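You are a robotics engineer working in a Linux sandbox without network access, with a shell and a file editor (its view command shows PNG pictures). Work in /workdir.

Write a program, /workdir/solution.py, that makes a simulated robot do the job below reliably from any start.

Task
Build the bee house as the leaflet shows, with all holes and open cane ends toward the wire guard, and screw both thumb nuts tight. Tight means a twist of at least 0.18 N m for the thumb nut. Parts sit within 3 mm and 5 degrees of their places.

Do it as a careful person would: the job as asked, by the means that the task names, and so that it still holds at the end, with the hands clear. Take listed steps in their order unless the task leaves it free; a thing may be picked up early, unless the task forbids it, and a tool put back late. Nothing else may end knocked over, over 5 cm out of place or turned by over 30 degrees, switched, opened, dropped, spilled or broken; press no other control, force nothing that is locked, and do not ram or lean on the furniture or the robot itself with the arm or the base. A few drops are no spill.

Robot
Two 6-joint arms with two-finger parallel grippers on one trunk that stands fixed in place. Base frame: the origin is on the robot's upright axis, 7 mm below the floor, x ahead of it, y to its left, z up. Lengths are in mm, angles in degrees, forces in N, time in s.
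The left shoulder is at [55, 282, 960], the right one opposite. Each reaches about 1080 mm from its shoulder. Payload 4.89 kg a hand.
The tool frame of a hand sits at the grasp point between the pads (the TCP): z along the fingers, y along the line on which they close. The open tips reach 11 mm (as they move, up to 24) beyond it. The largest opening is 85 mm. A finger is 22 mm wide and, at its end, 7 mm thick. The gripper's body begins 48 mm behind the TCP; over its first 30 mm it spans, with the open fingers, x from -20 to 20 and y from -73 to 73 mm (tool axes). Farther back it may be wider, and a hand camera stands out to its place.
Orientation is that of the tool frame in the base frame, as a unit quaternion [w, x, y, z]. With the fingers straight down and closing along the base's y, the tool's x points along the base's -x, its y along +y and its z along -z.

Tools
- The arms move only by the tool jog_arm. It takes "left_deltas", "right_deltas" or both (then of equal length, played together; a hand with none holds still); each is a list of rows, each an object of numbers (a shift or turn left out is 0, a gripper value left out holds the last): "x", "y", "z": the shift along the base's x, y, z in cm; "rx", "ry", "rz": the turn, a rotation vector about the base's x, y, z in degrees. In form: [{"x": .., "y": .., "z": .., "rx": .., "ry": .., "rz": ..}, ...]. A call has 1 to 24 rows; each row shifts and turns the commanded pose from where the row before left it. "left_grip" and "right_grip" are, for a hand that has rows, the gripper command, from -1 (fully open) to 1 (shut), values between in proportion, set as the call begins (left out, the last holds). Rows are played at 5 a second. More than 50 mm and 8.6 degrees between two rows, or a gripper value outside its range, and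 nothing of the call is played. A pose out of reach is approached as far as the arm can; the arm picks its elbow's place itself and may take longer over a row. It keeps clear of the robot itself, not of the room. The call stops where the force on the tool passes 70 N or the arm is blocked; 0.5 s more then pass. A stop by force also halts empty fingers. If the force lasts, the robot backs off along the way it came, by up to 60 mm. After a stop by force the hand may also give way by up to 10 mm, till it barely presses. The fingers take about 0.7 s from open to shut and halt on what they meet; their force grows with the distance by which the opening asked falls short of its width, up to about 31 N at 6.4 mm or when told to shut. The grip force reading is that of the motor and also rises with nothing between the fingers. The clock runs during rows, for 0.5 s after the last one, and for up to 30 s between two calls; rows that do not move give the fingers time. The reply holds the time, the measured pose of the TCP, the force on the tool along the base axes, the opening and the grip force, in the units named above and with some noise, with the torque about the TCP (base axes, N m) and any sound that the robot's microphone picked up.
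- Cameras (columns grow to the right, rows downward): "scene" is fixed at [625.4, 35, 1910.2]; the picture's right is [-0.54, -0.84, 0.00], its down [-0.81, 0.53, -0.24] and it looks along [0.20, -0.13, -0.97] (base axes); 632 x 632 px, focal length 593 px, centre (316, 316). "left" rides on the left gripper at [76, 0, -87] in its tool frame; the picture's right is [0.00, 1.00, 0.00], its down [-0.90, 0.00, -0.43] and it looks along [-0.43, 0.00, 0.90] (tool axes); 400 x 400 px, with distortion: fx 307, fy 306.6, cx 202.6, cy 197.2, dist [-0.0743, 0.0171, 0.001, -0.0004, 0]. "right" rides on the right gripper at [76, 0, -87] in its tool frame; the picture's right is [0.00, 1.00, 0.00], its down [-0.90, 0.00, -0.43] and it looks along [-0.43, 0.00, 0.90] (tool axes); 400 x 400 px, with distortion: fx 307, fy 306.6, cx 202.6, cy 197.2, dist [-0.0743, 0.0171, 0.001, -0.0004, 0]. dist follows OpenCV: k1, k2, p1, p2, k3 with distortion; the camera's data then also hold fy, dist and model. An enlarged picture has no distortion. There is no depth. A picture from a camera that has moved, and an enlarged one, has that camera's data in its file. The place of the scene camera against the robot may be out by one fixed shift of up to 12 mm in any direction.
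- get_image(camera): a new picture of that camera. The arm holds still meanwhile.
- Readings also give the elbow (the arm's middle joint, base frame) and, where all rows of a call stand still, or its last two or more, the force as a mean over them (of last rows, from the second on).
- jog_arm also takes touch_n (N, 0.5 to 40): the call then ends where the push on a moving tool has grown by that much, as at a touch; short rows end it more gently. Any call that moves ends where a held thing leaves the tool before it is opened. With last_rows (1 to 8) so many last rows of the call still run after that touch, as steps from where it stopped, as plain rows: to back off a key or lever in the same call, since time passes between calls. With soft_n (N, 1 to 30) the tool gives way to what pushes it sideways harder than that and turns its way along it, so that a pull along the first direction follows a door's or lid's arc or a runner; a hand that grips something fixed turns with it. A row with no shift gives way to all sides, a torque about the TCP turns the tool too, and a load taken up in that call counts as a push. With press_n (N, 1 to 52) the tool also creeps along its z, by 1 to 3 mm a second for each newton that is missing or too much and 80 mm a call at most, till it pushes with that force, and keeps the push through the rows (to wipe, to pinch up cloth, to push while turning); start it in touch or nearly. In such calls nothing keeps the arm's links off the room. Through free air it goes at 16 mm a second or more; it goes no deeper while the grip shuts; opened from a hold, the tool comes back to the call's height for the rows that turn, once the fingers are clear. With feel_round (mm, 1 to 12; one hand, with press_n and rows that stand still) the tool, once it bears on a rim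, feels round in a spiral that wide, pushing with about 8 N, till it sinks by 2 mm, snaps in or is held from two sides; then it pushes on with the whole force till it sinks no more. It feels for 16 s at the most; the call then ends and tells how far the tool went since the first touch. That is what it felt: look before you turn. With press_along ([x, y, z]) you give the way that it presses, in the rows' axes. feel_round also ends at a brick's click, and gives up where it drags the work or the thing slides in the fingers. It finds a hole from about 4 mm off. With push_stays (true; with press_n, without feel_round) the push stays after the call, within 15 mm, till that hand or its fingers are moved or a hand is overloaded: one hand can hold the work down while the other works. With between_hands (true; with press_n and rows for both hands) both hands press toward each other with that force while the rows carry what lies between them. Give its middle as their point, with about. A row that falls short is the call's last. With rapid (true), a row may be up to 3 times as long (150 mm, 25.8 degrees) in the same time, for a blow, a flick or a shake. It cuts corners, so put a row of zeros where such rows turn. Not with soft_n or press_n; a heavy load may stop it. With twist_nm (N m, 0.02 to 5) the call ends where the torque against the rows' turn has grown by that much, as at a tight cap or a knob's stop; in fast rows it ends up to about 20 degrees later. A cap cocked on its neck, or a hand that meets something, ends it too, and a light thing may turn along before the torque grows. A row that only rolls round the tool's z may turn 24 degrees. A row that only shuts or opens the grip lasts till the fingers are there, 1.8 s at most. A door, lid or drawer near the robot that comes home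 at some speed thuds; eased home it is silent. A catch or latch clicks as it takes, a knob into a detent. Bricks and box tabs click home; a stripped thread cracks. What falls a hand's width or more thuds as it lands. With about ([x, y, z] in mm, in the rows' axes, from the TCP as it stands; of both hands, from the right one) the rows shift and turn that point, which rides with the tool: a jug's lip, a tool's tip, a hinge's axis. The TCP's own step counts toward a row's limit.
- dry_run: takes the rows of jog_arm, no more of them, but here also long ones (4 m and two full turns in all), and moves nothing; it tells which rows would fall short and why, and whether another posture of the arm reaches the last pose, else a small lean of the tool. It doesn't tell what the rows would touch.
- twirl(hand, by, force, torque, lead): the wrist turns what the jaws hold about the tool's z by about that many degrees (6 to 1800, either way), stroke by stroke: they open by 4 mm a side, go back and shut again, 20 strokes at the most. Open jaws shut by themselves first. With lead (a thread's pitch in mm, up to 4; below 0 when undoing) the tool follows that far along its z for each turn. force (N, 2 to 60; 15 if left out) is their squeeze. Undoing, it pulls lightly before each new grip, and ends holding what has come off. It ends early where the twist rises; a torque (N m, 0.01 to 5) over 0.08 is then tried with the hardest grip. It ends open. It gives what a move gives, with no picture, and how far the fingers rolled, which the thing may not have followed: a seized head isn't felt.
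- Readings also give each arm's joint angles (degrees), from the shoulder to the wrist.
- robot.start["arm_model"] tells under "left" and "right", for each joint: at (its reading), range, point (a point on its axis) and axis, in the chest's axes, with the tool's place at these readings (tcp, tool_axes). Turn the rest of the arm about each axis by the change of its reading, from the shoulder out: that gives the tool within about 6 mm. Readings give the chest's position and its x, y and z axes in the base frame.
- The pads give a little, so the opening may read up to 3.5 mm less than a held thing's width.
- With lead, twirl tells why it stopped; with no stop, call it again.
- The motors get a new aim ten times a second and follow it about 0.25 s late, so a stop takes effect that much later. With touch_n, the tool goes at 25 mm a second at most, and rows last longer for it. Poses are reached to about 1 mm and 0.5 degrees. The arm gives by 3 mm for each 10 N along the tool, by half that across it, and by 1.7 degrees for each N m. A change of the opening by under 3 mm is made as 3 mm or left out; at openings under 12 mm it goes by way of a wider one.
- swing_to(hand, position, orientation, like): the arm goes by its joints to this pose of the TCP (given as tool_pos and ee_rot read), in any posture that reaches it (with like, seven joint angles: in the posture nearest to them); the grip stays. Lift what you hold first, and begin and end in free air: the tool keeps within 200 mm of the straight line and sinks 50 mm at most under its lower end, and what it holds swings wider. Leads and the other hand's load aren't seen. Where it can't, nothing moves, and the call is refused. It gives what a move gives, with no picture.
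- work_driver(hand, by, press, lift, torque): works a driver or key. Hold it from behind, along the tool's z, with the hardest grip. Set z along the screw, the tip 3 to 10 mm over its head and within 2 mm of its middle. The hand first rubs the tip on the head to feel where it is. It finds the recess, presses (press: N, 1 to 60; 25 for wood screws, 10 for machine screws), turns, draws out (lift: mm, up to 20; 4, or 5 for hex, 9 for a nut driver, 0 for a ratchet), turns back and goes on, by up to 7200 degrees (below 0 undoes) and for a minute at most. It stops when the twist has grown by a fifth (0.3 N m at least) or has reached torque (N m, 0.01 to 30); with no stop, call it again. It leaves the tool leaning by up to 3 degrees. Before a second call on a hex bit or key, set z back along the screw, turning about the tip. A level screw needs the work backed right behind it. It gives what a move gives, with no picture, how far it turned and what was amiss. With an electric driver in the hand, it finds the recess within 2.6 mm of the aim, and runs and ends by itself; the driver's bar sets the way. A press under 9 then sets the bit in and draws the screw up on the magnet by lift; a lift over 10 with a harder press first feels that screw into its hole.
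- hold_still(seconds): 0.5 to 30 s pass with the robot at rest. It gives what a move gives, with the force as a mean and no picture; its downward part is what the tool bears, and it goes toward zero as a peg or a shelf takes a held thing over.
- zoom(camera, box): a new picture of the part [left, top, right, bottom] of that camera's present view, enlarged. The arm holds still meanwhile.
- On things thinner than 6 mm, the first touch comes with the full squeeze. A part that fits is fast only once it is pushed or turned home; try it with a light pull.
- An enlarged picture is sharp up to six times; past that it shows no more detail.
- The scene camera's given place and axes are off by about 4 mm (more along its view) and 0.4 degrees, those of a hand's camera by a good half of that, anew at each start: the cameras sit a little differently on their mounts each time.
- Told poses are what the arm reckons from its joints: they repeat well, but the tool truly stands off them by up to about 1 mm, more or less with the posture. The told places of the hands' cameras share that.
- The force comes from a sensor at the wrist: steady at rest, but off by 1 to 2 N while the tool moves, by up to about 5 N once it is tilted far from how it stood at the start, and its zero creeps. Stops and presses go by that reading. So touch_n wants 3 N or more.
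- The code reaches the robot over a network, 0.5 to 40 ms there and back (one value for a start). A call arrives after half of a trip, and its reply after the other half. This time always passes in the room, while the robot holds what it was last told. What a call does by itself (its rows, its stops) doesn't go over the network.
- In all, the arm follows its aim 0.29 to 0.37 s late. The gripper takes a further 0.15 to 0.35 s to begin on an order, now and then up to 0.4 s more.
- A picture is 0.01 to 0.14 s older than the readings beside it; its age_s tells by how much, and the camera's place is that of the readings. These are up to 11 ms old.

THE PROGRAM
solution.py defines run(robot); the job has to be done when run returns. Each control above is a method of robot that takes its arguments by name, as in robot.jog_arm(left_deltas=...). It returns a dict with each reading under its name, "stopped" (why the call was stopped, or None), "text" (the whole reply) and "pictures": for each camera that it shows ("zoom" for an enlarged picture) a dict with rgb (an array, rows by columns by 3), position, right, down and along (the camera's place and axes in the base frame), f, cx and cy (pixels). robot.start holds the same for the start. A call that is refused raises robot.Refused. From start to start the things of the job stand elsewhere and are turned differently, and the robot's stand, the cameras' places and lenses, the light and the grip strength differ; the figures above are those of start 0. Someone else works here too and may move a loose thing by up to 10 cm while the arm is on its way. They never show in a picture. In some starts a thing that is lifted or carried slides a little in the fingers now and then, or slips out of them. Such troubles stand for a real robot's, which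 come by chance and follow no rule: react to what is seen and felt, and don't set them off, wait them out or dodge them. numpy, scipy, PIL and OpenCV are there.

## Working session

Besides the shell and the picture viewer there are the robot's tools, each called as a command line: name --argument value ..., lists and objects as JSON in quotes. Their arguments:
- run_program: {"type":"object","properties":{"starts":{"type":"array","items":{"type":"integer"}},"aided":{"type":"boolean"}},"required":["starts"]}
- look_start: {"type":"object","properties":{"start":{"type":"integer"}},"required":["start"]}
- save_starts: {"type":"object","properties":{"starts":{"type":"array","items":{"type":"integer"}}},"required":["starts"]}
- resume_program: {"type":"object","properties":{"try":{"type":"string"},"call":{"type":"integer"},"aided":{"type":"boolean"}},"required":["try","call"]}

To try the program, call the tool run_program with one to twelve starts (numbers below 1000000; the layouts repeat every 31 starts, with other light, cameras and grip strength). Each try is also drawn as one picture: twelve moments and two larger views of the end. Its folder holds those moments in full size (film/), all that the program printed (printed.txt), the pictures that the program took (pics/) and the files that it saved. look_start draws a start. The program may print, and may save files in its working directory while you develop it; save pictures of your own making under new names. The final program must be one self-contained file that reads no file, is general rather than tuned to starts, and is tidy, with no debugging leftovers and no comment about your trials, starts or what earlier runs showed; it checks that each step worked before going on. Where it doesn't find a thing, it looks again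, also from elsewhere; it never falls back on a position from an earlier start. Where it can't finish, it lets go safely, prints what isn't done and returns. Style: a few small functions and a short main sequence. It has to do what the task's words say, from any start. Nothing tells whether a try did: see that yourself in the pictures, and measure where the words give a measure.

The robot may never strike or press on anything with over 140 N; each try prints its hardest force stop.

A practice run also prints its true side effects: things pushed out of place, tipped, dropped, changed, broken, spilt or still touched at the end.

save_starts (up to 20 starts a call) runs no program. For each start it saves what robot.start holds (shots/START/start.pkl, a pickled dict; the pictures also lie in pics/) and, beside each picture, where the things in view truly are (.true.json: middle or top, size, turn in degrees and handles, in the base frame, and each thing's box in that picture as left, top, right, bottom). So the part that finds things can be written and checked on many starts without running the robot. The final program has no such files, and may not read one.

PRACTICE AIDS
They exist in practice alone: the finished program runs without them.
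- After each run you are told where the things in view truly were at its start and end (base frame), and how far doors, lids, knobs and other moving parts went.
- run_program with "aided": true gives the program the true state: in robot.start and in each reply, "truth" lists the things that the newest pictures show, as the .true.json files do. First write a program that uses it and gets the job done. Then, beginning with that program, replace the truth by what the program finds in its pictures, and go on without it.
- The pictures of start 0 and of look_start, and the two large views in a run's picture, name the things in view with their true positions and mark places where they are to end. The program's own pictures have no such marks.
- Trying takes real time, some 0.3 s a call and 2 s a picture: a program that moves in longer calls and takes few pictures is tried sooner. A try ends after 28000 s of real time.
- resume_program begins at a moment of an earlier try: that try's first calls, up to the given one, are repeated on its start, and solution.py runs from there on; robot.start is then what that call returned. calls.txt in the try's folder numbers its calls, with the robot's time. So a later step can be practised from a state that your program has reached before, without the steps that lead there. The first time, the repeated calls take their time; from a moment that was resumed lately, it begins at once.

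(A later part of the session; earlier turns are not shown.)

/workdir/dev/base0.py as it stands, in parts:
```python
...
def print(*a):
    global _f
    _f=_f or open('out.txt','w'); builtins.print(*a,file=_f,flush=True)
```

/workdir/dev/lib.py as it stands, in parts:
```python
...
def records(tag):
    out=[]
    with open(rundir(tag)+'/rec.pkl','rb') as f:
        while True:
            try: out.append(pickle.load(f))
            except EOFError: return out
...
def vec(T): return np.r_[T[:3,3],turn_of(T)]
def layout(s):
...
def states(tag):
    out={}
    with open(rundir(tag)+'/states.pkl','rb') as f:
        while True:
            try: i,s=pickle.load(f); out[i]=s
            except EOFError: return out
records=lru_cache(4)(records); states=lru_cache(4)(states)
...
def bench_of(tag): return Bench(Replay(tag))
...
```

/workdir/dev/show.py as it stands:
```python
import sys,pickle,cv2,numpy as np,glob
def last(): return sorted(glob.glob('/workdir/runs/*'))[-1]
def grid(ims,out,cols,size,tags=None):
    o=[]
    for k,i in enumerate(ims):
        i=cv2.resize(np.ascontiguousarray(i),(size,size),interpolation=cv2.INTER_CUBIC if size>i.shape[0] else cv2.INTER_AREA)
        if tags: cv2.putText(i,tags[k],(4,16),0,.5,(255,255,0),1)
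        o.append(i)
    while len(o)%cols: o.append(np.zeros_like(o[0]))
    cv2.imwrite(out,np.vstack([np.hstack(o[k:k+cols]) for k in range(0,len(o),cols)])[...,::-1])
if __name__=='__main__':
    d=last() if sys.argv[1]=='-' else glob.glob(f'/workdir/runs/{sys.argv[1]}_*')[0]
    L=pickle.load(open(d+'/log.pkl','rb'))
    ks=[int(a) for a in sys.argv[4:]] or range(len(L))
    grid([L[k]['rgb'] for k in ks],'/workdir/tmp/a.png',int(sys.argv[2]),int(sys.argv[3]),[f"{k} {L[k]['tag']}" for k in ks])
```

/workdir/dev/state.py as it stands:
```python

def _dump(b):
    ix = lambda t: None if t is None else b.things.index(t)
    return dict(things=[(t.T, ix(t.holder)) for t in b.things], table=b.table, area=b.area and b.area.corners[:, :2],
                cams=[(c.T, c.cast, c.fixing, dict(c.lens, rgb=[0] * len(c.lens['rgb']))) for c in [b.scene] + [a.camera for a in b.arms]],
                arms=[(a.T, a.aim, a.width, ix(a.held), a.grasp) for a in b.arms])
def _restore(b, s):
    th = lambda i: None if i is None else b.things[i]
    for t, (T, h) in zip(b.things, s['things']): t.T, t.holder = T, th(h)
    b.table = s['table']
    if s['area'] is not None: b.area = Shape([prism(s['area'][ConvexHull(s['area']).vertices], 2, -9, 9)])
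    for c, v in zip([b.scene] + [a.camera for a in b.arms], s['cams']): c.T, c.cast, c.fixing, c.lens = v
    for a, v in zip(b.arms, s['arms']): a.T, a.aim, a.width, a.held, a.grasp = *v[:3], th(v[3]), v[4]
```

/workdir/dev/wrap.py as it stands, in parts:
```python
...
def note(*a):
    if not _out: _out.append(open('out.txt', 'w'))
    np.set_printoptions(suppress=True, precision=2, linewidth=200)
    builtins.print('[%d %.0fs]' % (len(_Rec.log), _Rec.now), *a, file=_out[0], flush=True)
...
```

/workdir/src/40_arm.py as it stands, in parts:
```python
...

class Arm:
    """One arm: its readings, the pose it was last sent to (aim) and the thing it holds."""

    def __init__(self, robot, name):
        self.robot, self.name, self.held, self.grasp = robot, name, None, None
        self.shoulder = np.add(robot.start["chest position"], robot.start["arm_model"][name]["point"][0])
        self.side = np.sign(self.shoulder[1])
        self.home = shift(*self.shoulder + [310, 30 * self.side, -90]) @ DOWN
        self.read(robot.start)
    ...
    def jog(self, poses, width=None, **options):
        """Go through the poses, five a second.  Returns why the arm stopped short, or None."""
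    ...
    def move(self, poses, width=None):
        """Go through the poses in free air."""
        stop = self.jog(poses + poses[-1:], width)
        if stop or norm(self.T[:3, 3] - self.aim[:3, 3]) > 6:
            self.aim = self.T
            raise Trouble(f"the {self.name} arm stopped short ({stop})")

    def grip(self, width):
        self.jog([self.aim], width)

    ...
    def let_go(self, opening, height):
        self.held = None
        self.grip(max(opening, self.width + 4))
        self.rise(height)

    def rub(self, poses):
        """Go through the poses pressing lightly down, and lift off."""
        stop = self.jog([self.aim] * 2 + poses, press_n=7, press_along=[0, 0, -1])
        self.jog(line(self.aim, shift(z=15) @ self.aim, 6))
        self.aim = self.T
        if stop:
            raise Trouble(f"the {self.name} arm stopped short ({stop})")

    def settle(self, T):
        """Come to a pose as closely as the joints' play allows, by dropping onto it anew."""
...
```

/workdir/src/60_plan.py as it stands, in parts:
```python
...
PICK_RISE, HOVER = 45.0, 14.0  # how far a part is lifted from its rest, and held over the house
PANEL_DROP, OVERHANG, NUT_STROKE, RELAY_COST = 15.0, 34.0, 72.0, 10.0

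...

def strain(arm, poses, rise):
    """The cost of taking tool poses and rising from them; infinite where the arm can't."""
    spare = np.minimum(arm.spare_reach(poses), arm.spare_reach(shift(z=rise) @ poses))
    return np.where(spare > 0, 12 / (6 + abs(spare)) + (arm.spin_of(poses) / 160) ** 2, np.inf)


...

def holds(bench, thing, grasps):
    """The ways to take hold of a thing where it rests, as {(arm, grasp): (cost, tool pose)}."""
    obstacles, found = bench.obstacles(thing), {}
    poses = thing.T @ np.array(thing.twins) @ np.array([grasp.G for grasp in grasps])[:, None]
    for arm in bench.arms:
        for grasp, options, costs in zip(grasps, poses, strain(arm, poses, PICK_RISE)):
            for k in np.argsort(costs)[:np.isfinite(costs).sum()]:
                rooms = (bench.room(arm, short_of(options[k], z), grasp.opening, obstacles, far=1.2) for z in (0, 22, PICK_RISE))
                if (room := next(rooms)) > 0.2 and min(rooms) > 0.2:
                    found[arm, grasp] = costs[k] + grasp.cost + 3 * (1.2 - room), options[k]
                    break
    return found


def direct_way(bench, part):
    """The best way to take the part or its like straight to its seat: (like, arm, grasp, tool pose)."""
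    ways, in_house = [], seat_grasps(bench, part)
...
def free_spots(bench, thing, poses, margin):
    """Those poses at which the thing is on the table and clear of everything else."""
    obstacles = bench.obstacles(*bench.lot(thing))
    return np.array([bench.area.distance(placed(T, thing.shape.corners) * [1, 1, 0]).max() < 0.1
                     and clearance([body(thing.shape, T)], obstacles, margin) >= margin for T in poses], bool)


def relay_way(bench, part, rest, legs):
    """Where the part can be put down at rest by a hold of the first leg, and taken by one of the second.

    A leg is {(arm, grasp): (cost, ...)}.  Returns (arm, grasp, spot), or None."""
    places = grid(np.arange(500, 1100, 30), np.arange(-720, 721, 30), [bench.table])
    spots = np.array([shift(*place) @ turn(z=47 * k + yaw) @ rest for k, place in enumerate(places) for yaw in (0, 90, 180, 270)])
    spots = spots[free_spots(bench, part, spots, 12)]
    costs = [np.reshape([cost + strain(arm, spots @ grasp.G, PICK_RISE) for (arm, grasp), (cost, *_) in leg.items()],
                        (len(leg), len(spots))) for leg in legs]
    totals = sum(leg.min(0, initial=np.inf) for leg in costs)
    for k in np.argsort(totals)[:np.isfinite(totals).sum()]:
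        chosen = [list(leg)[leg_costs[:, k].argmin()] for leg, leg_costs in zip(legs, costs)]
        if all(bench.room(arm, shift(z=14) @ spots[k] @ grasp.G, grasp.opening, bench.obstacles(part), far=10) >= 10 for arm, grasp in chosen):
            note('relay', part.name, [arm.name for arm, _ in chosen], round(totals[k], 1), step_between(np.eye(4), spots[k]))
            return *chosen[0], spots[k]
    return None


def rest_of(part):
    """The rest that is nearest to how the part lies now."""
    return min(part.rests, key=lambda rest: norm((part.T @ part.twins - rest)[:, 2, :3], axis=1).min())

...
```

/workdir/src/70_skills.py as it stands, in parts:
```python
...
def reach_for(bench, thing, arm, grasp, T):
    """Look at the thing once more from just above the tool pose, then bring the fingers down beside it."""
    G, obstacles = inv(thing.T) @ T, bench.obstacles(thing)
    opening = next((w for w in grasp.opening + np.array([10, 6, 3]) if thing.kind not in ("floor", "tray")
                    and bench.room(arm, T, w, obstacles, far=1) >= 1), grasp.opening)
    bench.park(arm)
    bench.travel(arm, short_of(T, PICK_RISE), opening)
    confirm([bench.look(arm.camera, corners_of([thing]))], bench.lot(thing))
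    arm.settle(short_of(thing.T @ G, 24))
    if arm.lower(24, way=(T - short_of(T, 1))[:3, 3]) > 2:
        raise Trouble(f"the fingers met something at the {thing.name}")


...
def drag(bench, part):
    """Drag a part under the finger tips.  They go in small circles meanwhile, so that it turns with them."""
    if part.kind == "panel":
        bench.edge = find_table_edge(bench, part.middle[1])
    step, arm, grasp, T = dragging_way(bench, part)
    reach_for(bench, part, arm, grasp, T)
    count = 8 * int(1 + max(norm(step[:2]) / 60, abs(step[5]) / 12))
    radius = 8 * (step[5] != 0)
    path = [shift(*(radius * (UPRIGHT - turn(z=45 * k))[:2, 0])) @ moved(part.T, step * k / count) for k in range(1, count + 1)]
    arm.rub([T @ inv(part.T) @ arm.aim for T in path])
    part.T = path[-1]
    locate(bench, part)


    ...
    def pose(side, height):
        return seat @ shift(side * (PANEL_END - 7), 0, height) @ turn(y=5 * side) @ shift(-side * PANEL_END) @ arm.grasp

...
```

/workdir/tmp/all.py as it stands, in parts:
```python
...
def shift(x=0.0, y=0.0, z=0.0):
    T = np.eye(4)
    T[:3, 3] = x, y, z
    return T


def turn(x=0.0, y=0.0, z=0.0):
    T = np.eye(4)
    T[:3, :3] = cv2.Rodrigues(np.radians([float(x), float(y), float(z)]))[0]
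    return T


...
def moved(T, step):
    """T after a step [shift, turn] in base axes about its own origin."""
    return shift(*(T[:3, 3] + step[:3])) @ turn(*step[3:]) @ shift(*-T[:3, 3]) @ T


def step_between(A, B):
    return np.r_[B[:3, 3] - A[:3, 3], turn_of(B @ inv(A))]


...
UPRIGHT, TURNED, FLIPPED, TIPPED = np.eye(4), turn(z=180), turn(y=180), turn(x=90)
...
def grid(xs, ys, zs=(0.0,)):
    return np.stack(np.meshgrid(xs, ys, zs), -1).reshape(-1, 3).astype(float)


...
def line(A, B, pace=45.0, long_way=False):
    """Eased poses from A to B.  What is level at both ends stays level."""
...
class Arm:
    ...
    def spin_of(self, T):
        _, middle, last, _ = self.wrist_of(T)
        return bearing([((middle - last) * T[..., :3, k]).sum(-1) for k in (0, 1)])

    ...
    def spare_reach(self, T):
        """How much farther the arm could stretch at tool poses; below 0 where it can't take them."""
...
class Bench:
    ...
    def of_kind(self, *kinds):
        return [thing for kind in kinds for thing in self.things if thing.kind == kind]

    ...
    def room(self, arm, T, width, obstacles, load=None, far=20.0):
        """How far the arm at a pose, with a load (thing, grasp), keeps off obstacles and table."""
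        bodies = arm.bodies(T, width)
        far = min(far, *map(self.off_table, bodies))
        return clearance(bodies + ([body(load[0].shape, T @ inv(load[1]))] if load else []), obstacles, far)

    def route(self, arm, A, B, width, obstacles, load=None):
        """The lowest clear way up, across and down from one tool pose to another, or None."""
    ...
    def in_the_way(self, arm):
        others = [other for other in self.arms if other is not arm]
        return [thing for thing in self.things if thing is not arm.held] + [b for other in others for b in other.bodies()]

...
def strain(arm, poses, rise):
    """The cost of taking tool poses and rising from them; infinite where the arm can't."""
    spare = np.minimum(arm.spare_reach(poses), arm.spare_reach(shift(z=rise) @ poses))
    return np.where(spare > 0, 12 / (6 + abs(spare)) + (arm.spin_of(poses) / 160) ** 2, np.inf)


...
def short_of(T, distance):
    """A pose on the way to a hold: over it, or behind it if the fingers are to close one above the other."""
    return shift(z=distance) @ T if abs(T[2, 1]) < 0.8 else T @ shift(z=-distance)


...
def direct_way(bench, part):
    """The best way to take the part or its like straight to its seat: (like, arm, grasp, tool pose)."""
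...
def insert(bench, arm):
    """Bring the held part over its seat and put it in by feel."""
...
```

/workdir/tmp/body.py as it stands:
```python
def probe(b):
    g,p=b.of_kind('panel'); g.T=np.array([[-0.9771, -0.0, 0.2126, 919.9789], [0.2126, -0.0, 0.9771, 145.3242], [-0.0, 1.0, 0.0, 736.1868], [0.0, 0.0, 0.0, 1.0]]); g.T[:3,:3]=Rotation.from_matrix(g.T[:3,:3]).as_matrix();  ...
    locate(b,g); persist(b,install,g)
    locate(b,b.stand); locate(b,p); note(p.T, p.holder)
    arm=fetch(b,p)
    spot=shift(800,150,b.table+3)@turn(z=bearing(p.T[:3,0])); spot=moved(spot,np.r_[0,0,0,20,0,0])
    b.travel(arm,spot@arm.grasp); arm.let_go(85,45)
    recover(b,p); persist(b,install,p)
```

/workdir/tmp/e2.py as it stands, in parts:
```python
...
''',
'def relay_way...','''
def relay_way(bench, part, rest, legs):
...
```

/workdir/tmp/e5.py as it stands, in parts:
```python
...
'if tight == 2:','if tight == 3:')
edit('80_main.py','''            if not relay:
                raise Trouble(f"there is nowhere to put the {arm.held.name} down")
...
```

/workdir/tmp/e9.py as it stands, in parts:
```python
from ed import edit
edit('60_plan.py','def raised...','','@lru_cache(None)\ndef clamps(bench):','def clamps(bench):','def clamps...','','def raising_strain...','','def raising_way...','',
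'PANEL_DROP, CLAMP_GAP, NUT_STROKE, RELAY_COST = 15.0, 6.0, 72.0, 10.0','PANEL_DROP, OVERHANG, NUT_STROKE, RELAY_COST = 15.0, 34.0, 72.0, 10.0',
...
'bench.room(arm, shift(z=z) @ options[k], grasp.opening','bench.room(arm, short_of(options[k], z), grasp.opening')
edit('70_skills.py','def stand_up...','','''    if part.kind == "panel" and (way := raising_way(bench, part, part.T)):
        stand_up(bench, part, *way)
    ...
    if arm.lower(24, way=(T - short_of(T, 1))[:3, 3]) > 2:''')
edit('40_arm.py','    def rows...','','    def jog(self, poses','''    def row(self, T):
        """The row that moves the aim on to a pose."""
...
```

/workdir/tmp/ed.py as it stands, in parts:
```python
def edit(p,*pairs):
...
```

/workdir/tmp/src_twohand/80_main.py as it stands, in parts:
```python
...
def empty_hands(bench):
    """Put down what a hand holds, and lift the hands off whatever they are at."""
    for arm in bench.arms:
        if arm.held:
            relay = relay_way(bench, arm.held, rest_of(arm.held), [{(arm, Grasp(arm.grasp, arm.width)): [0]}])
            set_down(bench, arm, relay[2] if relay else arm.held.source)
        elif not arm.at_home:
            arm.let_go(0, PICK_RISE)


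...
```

View /workdir/runs/024_start64/film.png

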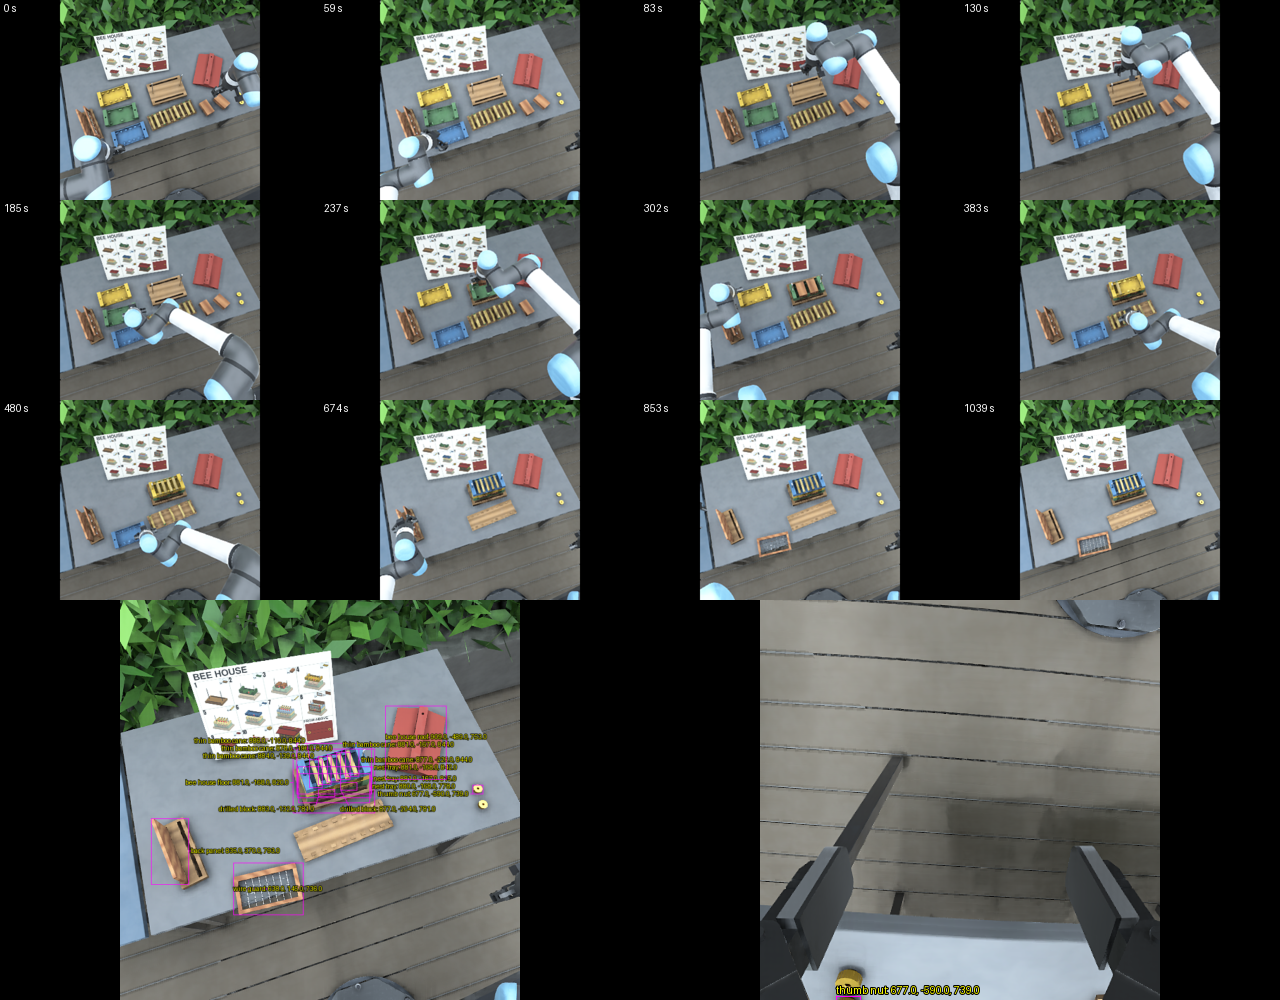

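```bash
cd /workdir; sed -i 's/table=b.table, area/table=b.table, edge=b.edge, area/; s/    b.table = s\[.table.\]/    b.table, b.edge = s["table"], s.get("edge", b.edge)/' dev/state.py; cat > tmp/t6.py <<'E'
import sys; sys.path.insert(0,"/workdir/dev")
from lib import *
b=bench_of('019:64'); _restore(b,states('024')[72]); b.edge=shift(617,200)@turn(z=-5)
g=b.of_kind('panel')[0]
like,arm,grasp,T=direct_way(b,g)
l=b.arms[0]; l.T=l.aim=l.home
print(vec(arm.aim),vec(T),arm.spin_of(arm.aim),arm.spin_of(T))
A,B=arm.aim,short_of(T,45); ob=b.in_the_way(arm)
print([b.room(arm,X,85,ob,None,16) for X in (A,B)])
for lift in (0,90,210):
  for lw in (0,1):
    above = [shift(z=max(A[2, 3], B[2, 3]) + lift - X[2, 3]) @ X for X in (A, B)]
    ac=line(*above,20,lw); dn=line(above[1],B,20)
    print(lift,lw,arm.spare_reach(np.array(ac)).round(),np.round([b.room(arm,X,85,ob,None,16) for X in ac+dn]))
E
python tmp/t6.py; cat tmp/o1.txt
```

```text
 0 -11 -22  24 | R24 R12 R12 l>R24 R12 R24 R24 R12 R24 R12 R12 R12 R12 l>R12 L36 L48 R12 R12 R12 14 28s
 1 -22  22 -24 | R24 R12 R12 l>R24 R12 R24 R24 R12 R24 R12 R12 R0 R12 r>R12 R24 L36 R12 R0 R24 14 29s
 2   0   0   0 | R24 R12 R12 L24 R12 R24 R24 R12 R24 R12 R12 R0 R12 R12 L36 l>R36 R12 R12 R0 14 28s
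 3   0   0   0 | L24 L12 L24 L24 L24 L24 L24 L12 L24 L24 L12 L0 L12 L12 L12 L12 R36 R48 R12 15 29s
 4 -44   0  24 | R24 R12 R12 L24 R12 R24 R24 r>R12 R24 R12 R12 R12 R12 l>R12 L24 L48 h79@30>R48 R24 R12 15 31s
 5 -22   0  24 | R24 R12 R12 l>R24 R12 R24 R24 R12 R24 R12 R12 R0 R12 l>R12 L36 L48 R0 R12 R12 13 27s
 6   0  44  24 | R24 R12 R12 l>R24 R12 R24 R24 R12 R24 R12 R12 R0 R12 R12 L36 L48 R0 R0 ? 18 35s
 7 -44   0  12 | L24 R12 R12 L24 R12 R24 R24 L12 R24 R12 R12 R12 R12 l>R12 L12 L36 R24 R12 R12 15 31s
 8   0   0   0 | R24 R12 R12 L24 R12 R24 R24 R12 R24 R12 R24 R12 R24 R12 L24 L48 h45@24>r>L36 R24 R24 14 29s
 9   0   0   0 | L24 R48 R12 L24 L12 R24 R24 r>R12 L24 L12 R24 R12 R24 L24 L12 L48 h94@30>r>L24 R24 R12 13 28s
10 -11  22   0 | R24 R12 R12 L24 L12 R24 R24 r>R12 L24 L12 L12 R24 R24 l>R12 L12 L48 h35@24>r>L24 R24 R12 14 30s
11   0   0   0 | L12 R12 R12 L24 R12 R12 R12 R12 R24 R12 R12 R0 R0 R12 L48 L24 R0 R12 R12 14 28s
12   0   0   0 | L24 L36 R12 L24 L24 L24 L24 R12 L24 L36 L24 L12 L12 R12 L12 L24 R24 R36 R24 15 28s
13 -44   0   0 | R24 R12 R12 R24 R12 R24 R24 R12 R24 R12 R12 R0 R12 l>R12 L48 l>R24 R0 R12 R0 16 33s
14   0   0   0 | R12 R12 R12 L36 R12 R24 R12 R12 R24 R12 R12 R0 R12 R12 L36 L36 R12 ? ? 20 37s
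15 -22  22   0 | L24 r>L12 R36 L36 L24 L24 L24 L12 L24 L24 L24 L12 L12 R24 L12 L36 h74@30>R24 R48 R12 13 28s
16 -44   0  24 | R24 R12 R12 L24 R12 R24 R24 R12 R24 R12 R12 R0 R12 l>R12 L36 L48 R0 R12 R0 16 32s
17 -33  22  12 | L24 L12 L36 L24 L12 L12 L12 l>L24 L24 L12 L12 L0 L12 l>L24 L12 L12 R36 R24 L48 13 29s
18   0   0   0 | R24 R12 R12 L36 R12 R24 R24 R12 R24 R12 R12 R0 R12 R12 L48 l>R0 R0 R12 XXX 20 44s
19   0   0   0 | R24 R12 R12 R24 R12 R24 R24 R12 R24 R12 R12 R0 R12 R12 R48 l>R0 R0 R0 ? 16 33s
20   0   0   0 | R24 R12 R12 L36 R24 R24 R24 R12 R24 R24 R24 R12 R12 R12 l>R12 l>R24 R24 R24 R0 18 35s
21   0   0   0 | L24 R12 R24 L24 R12 R24 R24 R24 L24 R12 L12 L12 R24 l>R36 L12 L12 R24 R12 ? 20 40s
22   0   0   0 | R24 R12 R12 R24 R12 R24 R24 R12 R24 R12 R12 R12 R12 R12 L36 l>R48 R12 R12 R12 14 29s
23 -33   0 -12 | R24 R12 R12 R24 R12 R24 R24 R12 R24 R12 R12 R0 R12 R12 l>R0 l>R12 R0 R0 R0 15 30s
24   0   0   0 | R24 R12 R12 R24 R12 R24 R24 R12 R24 R12 R12 R0 R12 R12 R36 l>R12 R12 R0 R12 15 28s
25   0   0   0 | R24 R12 R12 R36 R12 R24 R24 R12 R24 R24 R12 R0 R12 R12 l>R0 l>R12 R12 R24 R0 16 32sTraceback (most recent call last):
  File "/workdir/tmp/t6.py", line 3, in <module>
    b=bench_of('019:64'); _restore(b,states('024')[72]); b.edge=shift(617,200)@turn(z=-5)
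                          ^^^^^^^^
NameError: name '_restore' is not defined. Did you mean: 'restate'?
```

```bash
cd /workdir; echo 'restore=_restore' >> dev/lib.py; sed -i 's/_restore/restore/' tmp/t6.py; python tmp/t6.py
```

```text
direct wire guard right 0.9 [  0.    -0.   116.88   0.     0.   180.  ]
[ 369.9  -450.    869.9    -0.01 -180.     -0.01] [577.34 154.86 736.05 -64.64  76.09 -75.78] 31.007604339676316 89.66087097115357
[16, 16]
0 0 [ 573.  573.  570.  566.  560.  553.  545.  535.  525.  514.  503.  492.  480.  468.  456.  444.  433.  421.  410.  398.  387.  376.  365.  354. -999. -999. -999. -999. -999. -999. -999. -999. -999.
 -999. -999. -999.] [16 16 16 16 16 16 16 16 16 16 16 16 16 16 16 16 16 16 16 16 16 16 16 16 16 16 16 16 16 16 16 16 16 16 16 16 16 16 16 16 16 16 16 16 16 16 16]
0 1 [ 573.  572.  567.  558.  547.  533.  518.  500.  482.  464.  446.  428.  411.  396.  383.  371.  362.  355.  350.  348.  349.  352.  359.  368.  380.  394.  412.  432.  453. -999.  489.  496.  495.
  489.  479.  468.  455.  439.  419.  395.  367.  336.  301.  264.  223.  180.  153. -999. -999.] [16 16 16 16 16 16 16 16 16 16 16 16 16 16 16 16 16 16 16 16 16 16 16 16 16 16 16 16 16 16 16 16 16 16 16 16 16 16 16 16 16 16 16 16 16 16 16 16 16 16 16 16 16 16 16 16 16 16 16 16]
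90 0 [ 508.  508.  506.  504.  500.  495.  489.  482.  475.  466.  458.  449.  440.  431.  421.  412.  403.  394.  385.  377.  369.  361.  353.  344. -999. -999. -999. -999. -999. -999. -999. -999. -999.
 -999. -999. -999.] [16 16 16 16 16 16 16 16 16 16 16 16 16 16 16 16 16 16 16 16 16 16 16 16 16 16 16 16 16 16 16 16 16 16 16 16 16 16 16 16 16 16 16 16 16 16 16 16 16 16 16 16]
90 1 [ 508.  507.  503.  496.  487.  475.  461.  446.  429.  413.  396.  380.  365.  352.  339.  329.  321.  315.  311.  310.  311.  316.  323.  333.  345.  361.  380.  401.  425. -999.  471.  486.  493.
  493.  488.  480.  470.  455.  437.  414.  387.  356.  321.  283.  243.  200.  172. -999. -999.] [16 16 16 16 16 16 16 16 16 16 16 16 16 16 16 16 16 16 16 16 16 16 16 16 16 16 16 16 16 16 16 16 16 16 16 16 16 16 16 16 16 16 16 16 16 16 16 16 16 16 16 16 16 16 16 16 16 16 16 16 16 16 16 16 16]
210 0 [ 406.  406.  406.  404.  402.  399.  396.  391.  386.  381.  375.  369.  363.  357.  351.  345.  339.  333.  328.  323.  319.  314.  310.  306. -999. -999. -999. -999. -999. -999. -999. -999. -999.
 -999. -999. -999.] [16. 16. 16. 16. 16. 16. 16. 16. 16. 16. 16. 16. 16. 16. 16. 16. 16. 16. 16. 16. 16. 16. 16. 16. 16. 16. 16. 16. 16. 16. 16. 16. 16. 16. 16. 16. 16. 16. 16. 16. 16. 16. 16. 16. 16. 16. 16. 16. 16.
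 16. 16. 16. 16. 16. 16. 16. 16. 16.]
210 1 [ 405.  405.  402.  397.  389.  379.  368.  355.  341.  327.  313.  299.  286.  274.  264.  255.  248.  243.  241.  241.  243.  248.  255.  266.  279.  295.  314.  336.  361. -999.  416.  438.  453.
  460.  462.  459.  453.  442.  427.  408.  383.  355.  322.  287.  248.  206.  179. -999. -999.] [16. 16. 16. 16. 16. 16. 16. 16. 16. 16. 16. 16. 16. 16. 16. 16. 16. 16. 16. 16. 16. 16. 16. 16. 16. 16. 16. 16. 16. 16. 16. 16. 16. 16. 16. 16. 16. 16. 16. 16. 16. 16. 16. 16. 16. 16. 16. 16. 16.
 16. 16. 16. 16. 16. 16. 16. 16. 16. 16. 16. 16. 16. 16. 16. 16. 16. 16. 16. 16. 16. 16.]
```

```bash
cd /workdir; cat > tmp/t5.py <<'E'
import sys; sys.path.insert(0,"/workdir/dev")
from lib import *
b=layout(0); b.edge=shift(900)
for x in (500,560,620):
    print('x',x,' headings -45..45; y=450..-150')
    for arm in b.arms:
        rows=[]
        for y in range(450,-151,-100):
            r=''
            for h in range(-45,46,15):
                T=shift(x,y,742)@turn(z=h)@turn(y=90)@turn(z=90); T2=T@TURNED
                ok=strain(arm,T,45)<np.inf
                ok2=ok and strain(arm,short_of(T,45),200)<np.inf
                rs=[bool(ok and b.route(arm,arm.home,short_of(X,45),30,[])) for X in (T,T2)]
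                r+='.' if not ok else ('oabc' if not ok2 else 'OAB#')[rs[0]+2*rs[1]]
            rows.append(r)
        print('   ',arm.name[0],'|'.join(rows))
E
python tmp/t5.py
```

```text
x 500  headings -45..45; y=450..-150
    l .......|.......|.......|.......|....o..|...O...|c##O...
    r ......#|....###|...o###|...O##c|...O...|..o....|.......
x 560  headings -45..45; y=450..-150
    l .......|.......|.......|.......|....O..|..c#...|###B...
    r .......|....###|...A###|...A###|...#c..|..O....|.......
x 620  headings -45..45; y=450..-150
    l .......|.......|.......|....co.|...#B..|cc##o..|####...
    r .......|.....##|...A###|...####|..o##cc|..A#...|.oc....
```

```bash
cd /workdir/tmp && cat > e10.py <<'E'
from ed import edit
edit('60_plan.py','def short_of...','','def holds...','''
def holds(bench, thing, grasps):
    """The ways to take hold of a thing where it rests, as {(arm, grasp): (cost, tool pose)}."""
    obstacles, found = bench.obstacles(thing), {}
    poses = thing.T @ np.array(thing.twins) @ np.array([grasp.G for grasp in grasps])[:, None]
    for arm in bench.arms:
        for grasp, options, costs in zip(grasps, poses, strain(arm, poses, PICK_RISE)):
            for k in cheapest(costs):
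                T = options[k]
                rooms = (bench.room(arm, short_of(T, gap), grasp.opening, obstacles, far=1.2) for gap in (0, 22, PICK_RISE))
                if ((room := next(rooms)) > 0.2 and min(rooms) > 0.2
                        and (not is_level(T) or bench.route(arm, arm.home, short_of(T, 2 * PICK_RISE), 85, obstacles))):
                    found[arm, grasp] = costs[k] + grasp.cost + 3 * (1.2 - room), T
                    break
    return found
''','def strain(arm, poses, rise):','''def cheapest(costs):
    """The indices of the finite costs, from the lowest up."""
    return np.argsort(costs)[:np.isfinite(costs).sum()]


def strain(arm, poses, rise):''',
'    for k in np.argsort(costs)[:np.isfinite(costs).sum()]:\n        path','    for k in cheapest(costs):\n        path',
'def relay_way...','''
def relay_way(bench, part, rest, legs):
    """Where the part can be put down at rest by a hold of the first leg, and taken by one of the second.

    A leg is {(arm, grasp): (cost, tool pose)}.  Returns (arm, grasp, spot), or None."""
    places, obstacles = grid(np.arange(500, 1100, 30), np.arange(-720, 721, 30), [bench.table]), bench.obstacles(part)
    spots = np.array([shift(*place) @ turn(z=47 * k + yaw) @ rest for k, place in enumerate(places) for yaw in (0, 90, 180, 270)])
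    spots = spots[free_spots(bench, part, spots, 12)]
    costs = [np.reshape([cost + strain(arm, spots @ grasp.G, PICK_RISE) for (arm, grasp), (cost, *_) in leg.items()],
                        (len(leg), len(spots))) for leg in legs]
    totals = sum(leg.min(0, initial=np.inf) for leg in costs)
    for k in cheapest(totals):
        chosen = [list(leg)[leg_costs[:, k].argmin()] for leg, leg_costs in zip(legs, costs)]
        if all(bench.room(arm, shift(z=14) @ spots[k] @ grasp.G, grasp.opening, obstacles, far=10) >= 10 for arm, grasp in chosen):
            arm, grasp = chosen[0]
            ends = shift(z=PICK_RISE) @ [legs[0][arm, grasp][1], spots[k] @ grasp.G]
            if bench.route(arm, *ends, grasp.width, obstacles, (part, grasp.G)):
                note('relay', part.name, [arm.name for arm, _ in chosen], round(totals[k], 1), step_between(np.eye(4), spots[k]))
                return arm, grasp, spots[k]
    return None
''')
edit('40_arm.py','class Arm:','''def is_level(T):
    """Whether the fingers close one above the other at a tool pose."""
    return abs(T[2, 1]) > 0.8


def short_of(T, distance):
    """A pose on the way to a hold: over it, or behind it if it is level."""
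    return T @ shift(z=-distance) if is_level(T) else shift(z=distance) @ T


class Arm:''','''        self.grip(max(opening, self.width + 4))
''','''        self.grip(max(opening, self.width + 4))
        if is_level(self.aim):
            self.move(line(self.aim, short_of(self.aim, height), 10))
''')
edit('70_skills.py','''    G, obstacles = inv(thing.T) @ T, bench.obstacles(thing)
''','''    G, obstacles = inv(thing.T) @ T, bench.obstacles(thing)
    grasp.cost += 1  # another attempt will sooner try another hold
''')
edit('40_arm.py','''        self.jog(line(self.aim, shift(z=15) @ self.aim, 6))
''','''        with suppress(Trouble):  # lifting off may be reported as a slip
            self.jog(line(self.aim, shift(z=15) @ self.aim, 6))
''')
edit('80_main.py','arm.width)): [0]}','arm.width)): (0, arm.T)}')
E
python e10.py; cd ../dev; python mkresume.py 019_start64 318 ../tmp/body.py
```

```text
1885 solution.py
state 318
```

resume_program --try "019_start64" --call 318

```text
start 64: the program ran to its end; ended at 1249 s after 173 calls; force stops 0; side effects: none; picture: runs/025_start64/film.png
truly, at the start (base frame, mm): bee house floor middle [881.0, -168.0, 820.0], turned -95.0 degrees; nest tray middle [834.0, 157.0, 754.0], turned -97.0 degrees; drilled block middle [674.0, -352.0, 749.0], turned 98.0 degrees; drilled block middle [674.0, -459.0, 749.0], turned -70.0 degrees; nest tray middle [977.0, 156.0, 747.0], turned -93.0 degrees; thick bamboo cane middle [718.0, -35.0, 746.0], turned -90.0 degrees; thick bamboo cane middle [718.0, -101.0, 746.0], turned -90.0 degrees; thick bamboo cane middle [718.0, -167.0, 746.0], turned 90.0 degrees; thick bamboo cane middle [719.0, -237.0, 746.0], turned -90.0 degrees; nest tray middle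 [697.0, 148.0, 744.0], turned -92.0 degrees; thin bamboo cane middle [718.0, -5.0, 744.0], turned -90.0 degrees; thin bamboo cane middle [718.0, -71.0, 744.0], turned 90.0 degrees; thin bamboo cane middle [718.0, -137.0, 744.0], turned -90.0 degrees; thin bamboo cane middle [719.0, -203.0, 744.0], turned -90.0 degrees; thin bamboo cane middle [719.0, -269.0, 744.0], turned -90.0 degrees; back panel middle [835.0, 370.0, 793.0], turned 5.0 degrees
truly, at the end (base frame, mm): bee house floor middle [881.0, -168.0, 820.0], turned -95.0 degrees; nest tray middle [880.0, -168.0, 778.0], turned -95.0 degrees; drilled block middle [877.0, -204.0, 781.0], turned -95.0 degrees; drilled block middle [883.0, -132.0, 781.0], turned -95.0 degrees; nest tray middle [881.0, -167.0, 815.0], turned -95.0 degrees; nest tray middle [881.0, -168.0, 842.0], turned -95.0 degrees; thin bamboo cane middle [878.0, -196.0, 844.0], turned -95.0 degrees; thin bamboo cane middle [877.0, -226.0, 844.0], turned -95.0 degrees; thin bamboo cane middle [881.0, -167.0, 844.0], turned -95.0 degrees; thin bamboo cane middle [884.0, -139.0, 844.0], turned -95.0 degrees; thin bamboo cane middle [886.0, -110.0, 844.0], turned -95.0 degrees; back panel middle [939.0, -174.0, 799.0], turned 85.0 degrees; wire guard middle [823.0, -163.0, 799.0], turned -95.0 degrees; bee house roof middle [909.0, -489.0, 753.0], turned 144.0 degrees; thumb nut middle [677.0, -590.0, 739.0], turned -151.0 degrees; thumb nut middle [623.0, -577.0, 739.0], turned -63.0 degrees
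At the wire guard: something slipped out of the left hand.
real 469 s, cpu 81 s, calls 173
```

```bash
cd /workdir; cut -c1-170 runs/025_start64/out.txt | grep -v "settled\|either" | head -90; python - <<'E'
import sys; sys.path.insert(0,"/workdir/dev")
from lib import *
L=records('025')
for i in range(8,14):
    n,k,r=L[i]; print(i,n,{a:(len(b) if 'deltas' in a else b) for a,b in k.items()},r['stopped'],r.get('left_tool_pos'),r.get('left_ft_force'),r.get('left_grip_width'))
E
```

```text
[2 738s] inspect wire guard left 0.72 [919.92 146.38   4.5   12.98 120.81 120.81] True
[2 738s] seated? wire guard [-315.72   71.61   -7.72  -72.44  -63.69   63.51]
[4 744s] edge 0.5964043 [616.98 200.32 731.69   0.     0.    -5.  ] 609.9752549370702
[4 744s] drag wire guard left [-231.19   -2.53   -0.      0.      0.     97.26] 0.9090909090909091
[6 752s] confirm wire guard 0.51 [ 0.2   0.08  0.52  0.   -0.05 -0.01]
[8 756s] lowered 24 left 0.0 [1.9 0.2 0.1] [-0.04  0.24 -0.06]
[10 764s] TROUBLE wire guard something slipped out of the left hand [931.85 200.39 736.71]
[17 784s] inspect floor right 0.76 [ 880.74 -167.15    0.81   -0.28    0.15  -94.64] True
[22 800s] inspect wire guard left 0.02 [943.79 253.44   5.04  89.62  -9.86  -9.79] True
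[25 808s] FIND wire guard scene 0.25 [821 144   0   0   0  22] 0.93 [ 839  139    4   22 -115 -115] 0.90 [ 759  220    4    1    2 -158] 0.87 [ 840  139    4   22 -116 -1
[29 826s] inspect wire guard left 0.86 [ 839.45  139.33    4.4    21.9  -115.27 -115.38] True
[29 826s] seated? wire guard [-302.13   -7.94   -8.22   79.78  -49.43  -49.62]
[32 844s] edge 0.595364 [615.98 190.61 731.69   0.     0.    -4.5 ] 609.9752549370702
[32 844s] drag wire guard left [-151.24   -4.55    0.      0.     -0.     63.8 ] 0.9090909090909091
[34 852s] confirm wire guard 0.47 [-0.5   0.    0.34 -0.   -0.04 -0.23]
[36 856s] lowered 24 left -0.4 [ 1.3 -0.2 -0.7] [ 0.    0.17 -0.01]
[42 876s] inspect wire guard left 0.86 [689.71 128.63   4.75  62.48 -78.73 -78.67] True
[42 876s] direct wire guard right 1.1 [ -2.8    0.   118.63 -18.82   0.   179.01]
[46 897s] confirm wire guard 0.81 [ 0.48 -0.84 -0.1  -0.04  0.    0.07]
[48 901s] lowered 24 left 0.3 [-0.9 -6.2 -8. ] [-0.09 -1.12  0.78]
[49 903s] gripped 8.7 [-0.7 -5.9 -8.1] [-0.1  -1.17  0.75]
[58 930s] recheck wire guard 0.78 0.78 [-0.1  -0.03  0.05  0.02 -0.01  0.01]
[59 930s] confirm floor 0.84 [-0.58 -0.37 -0.17 -0.11 -0.11  0.01]
[61 939s] lowered 100 left -0.4 [ 0.6 -1.3 -1.8] [ 0.12  0.09 -0.08]
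[67 947s] lowered 11 left 0.3 [ 0.2 -1.3 -2. ] [ 0.12  0.03 -0.05]
[67 947s] dipped -1 [-0.1  -0.08  0.04]
[67 947s] BLOCKED wire guard 0 0 0 [-0.72 -6.81 15.74 -5.21  0.37 -0.01]
[74 966s] recheck wire guard 0.83 0.83 [ 0.05  0.   -0.01 -0.01 -0.01 -0.02]
[75 966s] confirm floor 0.82 [-0.18  0.   -0.22 -0.06 -0.02 -0.02]
[77 974s] lowered 100 left 0.1 [ 0.1 -1.5 -1.8] [ 0.14  0.03 -0.05]
[79 978s] lowered 11 left -0.4 [-0.1 -1.9 -1.9] [ 0.21  0.01 -0.03]
[79 978s] dipped -1 [ 0.06 -0.01  0.01]
[80 980s] slid [-0.17  0.   -0.02] [ 0.1 -5.  -0.8]
[84 989s] lowered 46.34531285902503 left 4.0 [ 0.7 -2.  -0.7] [ 0.21  0.12 -0.07]
[85 992s] seated? wire guard [-0.    0.   -0.95 -0.   -0.    0.  ]
[89 1004s] inspect panel stand left 0.85 [837.19 348.22   0.    -0.     0.     5.16] True
[91 1008s] inspect back panel left 0.91 [835.17 370.01   6.    -0.     0.     5.14] True
[91 1008s] [[  1.    -0.09   0.   835.17]
 [  0.09   1.     0.   370.01]
 [ -0.    -0.     1.   737.69]
 [  0.     0.     0.     1.  ]] <<run_path>.Thing object at 0x7feb13c65d10>
[91 1008s] relay back panel ['left', 'right'] 3.2 [ 740.     90.    731.69   -0.     -0.   -164.  ]
[93 1013s] confirm back panel 0.91 [ 0.04 -0.18  0.26  0.   -0.01  0.06]
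[95 1017s] lowered 24 left 0.1 [1.1 0.2 0.6] [-0.05  0.16  0.  ]
[96 1019s] gripped 9.2 [ 1.2 -0.2  0.5] [-0.01  0.17  0.03]
[102 1033s] lowered 33 left 3.3 [0.5 0.2 1.2] [0.03 0.09 0.04]
[104 1038s] direct back panel right 3.0 [  7.92  -0.   118.67  55.62  -0.   171.19]
[108 1050s] confirm back panel 0.89 [ 0.3   0.08  0.17  0.   -0.    0.16]
[110 1054s] lowered 24 left -0.6 [ 0.3 -1.4 -2.6] [ 0.2  -0.19  0.1 ]
[111 1056s] gripped 9.2 [ 0.2 -1.5 -2.4] [ 0.19 -0.11  0.1 ]
[119 1077s] inspect floor right 0.78 [ 880.94 -167.56    0.41   -0.3    -0.09  -94.63] True
[122 1086s] FIND back panel scene 0.30 [725  39   0   0   0 -79] 0.92 [ 818   48    5   16 -119 -119] 0.43 [724  39  20  -2  -3 105] 0.88 [789 154   6  89  12  12]
[127 1104s] inspect back panel left 0.85 [ 818.03   47.91    5.65   15.79 -119.69 -119.04] True
[127 1104s] seated? back panel [-209.67 -138.11   -6.03   77.72  -54.57  -54.83]
[129 1114s] edge 0.59711605 [608.98 101.25 731.69   0.     0.    -4.5 ] 609.9752549370702
[129 1114s] drag back panel left [-128.97   97.19   -0.      0.      0.     70.56] 0.9523809523809523
[131 1121s] confirm back panel 0.92 [-0.08 -0.12  0.03  0.01  0.01 -0.03]
[133 1126s] lowered 24 left -0.4 [1.2 0.6 0.2] [-0.12  0.17 -0.01]
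[139 1145s] inspect back panel left 0.2 [659.31 144.73   5.68  67.13 -73.15 -72.85] True
[141 1150s] FIND back panel scene 0.18 [609 138   0   0   0 -94] 0.82 [682 113   5  56 -87 -87] 0.37 [ 672  119  -17    6   -2 -115] 0.86 [682 113   5  58 -89 -87]
[145 1166s] inspect back panel left 0.96 [682.2  113.1    4.93  55.65 -87.55 -87.37] True
[145 1166s] direct back panel right 3.4 [  7.92   0.   118.67   0.    36.     0.  ]
[149 1187s] confirm back panel 0.59 [-0.86 -1.35  0.02 -0.09  0.05 -0.39]
[151 1191s] lowered 24 left -0.5 [-0.2 -5.8 -7.1] [ 0.09 -0.98  0.69]
[152 1193s] gripped 9.2 [ 0.2 -5.9 -7.1] [ 0.13 -0.99  0.7 ]
[161 1221s] recheck back panel 0.75 0.77 [-0.58 -0.08  0.4  -0.05  0.22 -0.17]
[162 1221s] confirm floor 0.69 [ 0.28 -0.69 -1.5  -0.02 -0.17  0.01]
[164 1229s] lowered 100 left 0.0 [ 0.1  0.8 -2.2] [-0.04 -0.01  0.02]
[167 1234s] lowered 11 left -0.1 [ 0.2  0.5 -2.1] [-0.02 -0.02  0.04]
[167 1234s] dipped 1 [0.02 0.02 0.05]
[168 1236s] slid [0.29 0.07 0.04] [0.6 4.7 0.2]
[172 1246s] lowered 46.51451678671535 left 5.5 [ 0.7  0.1 -0.6] [0.06 0.05 0.11]
[173 1248s] seated? back panel [ 0.    0.    0.51  0.   -0.    0.  ]
8 jog_arm {'touch_n': 5.0, 'left_deltas': 7} None [931.3, 201.4, 755.6] [1.9, 0.2, 0.1] 80.5
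9 jog_arm {'press_n': 7, 'press_along': [0, 0, -1], 'left_deltas': 24} None [840.8, 207.0, 749.4] [3.2, -0.3, 8.3] 77.5
10 jog_arm {'press_n': 7, 'press_along': [0, 0, -1], 'left_deltas': 24} stopped in row 8 (left hand): the held thing left the tool; the commanded pose is now the measured one [821.6, 194.3, 750.1] [1.1, 0.0, 0.9] 80.7
11 jog_arm {'left_grip': -0.9929411764705882, 'left_deltas': 1} None [821.9, 194.2, 749.9] [1.1, -0.1, 0.0] 84.9
12 jog_arm {'left_deltas': 12} None [821.7, 194.2, 794.4] [1.4, -0.4, 0.5] 84.9
13 jog_arm {'left_deltas': 24} None [370.1, 449.5, 869.9] [1.3, -0.2, -0.5] 84.9
```

```bash
cd /workdir/tmp && cat > e11.py <<'E'
from ed import edit
edit('40_arm.py','    def rub...','''
    def rub(self, poses):
        """Go through the poses pressing lightly down, as far as that works, and lift off."""
        with suppress(Trouble):  # a loss of touch is reported as a slip
            self.jog([self.aim] * 2 + poses, press_n=6, press_along=[0, 0, -1])
        with suppress(Trouble):
            self.jog(line(self.aim, shift(z=15) @ self.aim, 6))
        self.aim = self.T
''')
edit('60_plan.py','15.0, 34.0, 72.0','15.0, 31.0, 72.0')
edit('70_skills.py','''    arm.rub([T @ inv(part.T) @ arm.aim for T in path])
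    part.T = path[-1]
''','''    G = inv(part.T) @ arm.aim
    arm.rub([T @ G for T in path])
    part.T = moved(part.T, step_between(part.T, arm.T @ inv(G)) * [1, 1, 0, 0, 0, 1])
''')
E
python e11.py; cd ..; dev/build.sh dev; rm -rf tmp/src_026; cp -r src tmp/src_026; df -h . | tail -1; du -sh runs
```

```text
1866 solution.py
/dev/vda        252G  5.2G   76G   7% /
3.3G	runs
```

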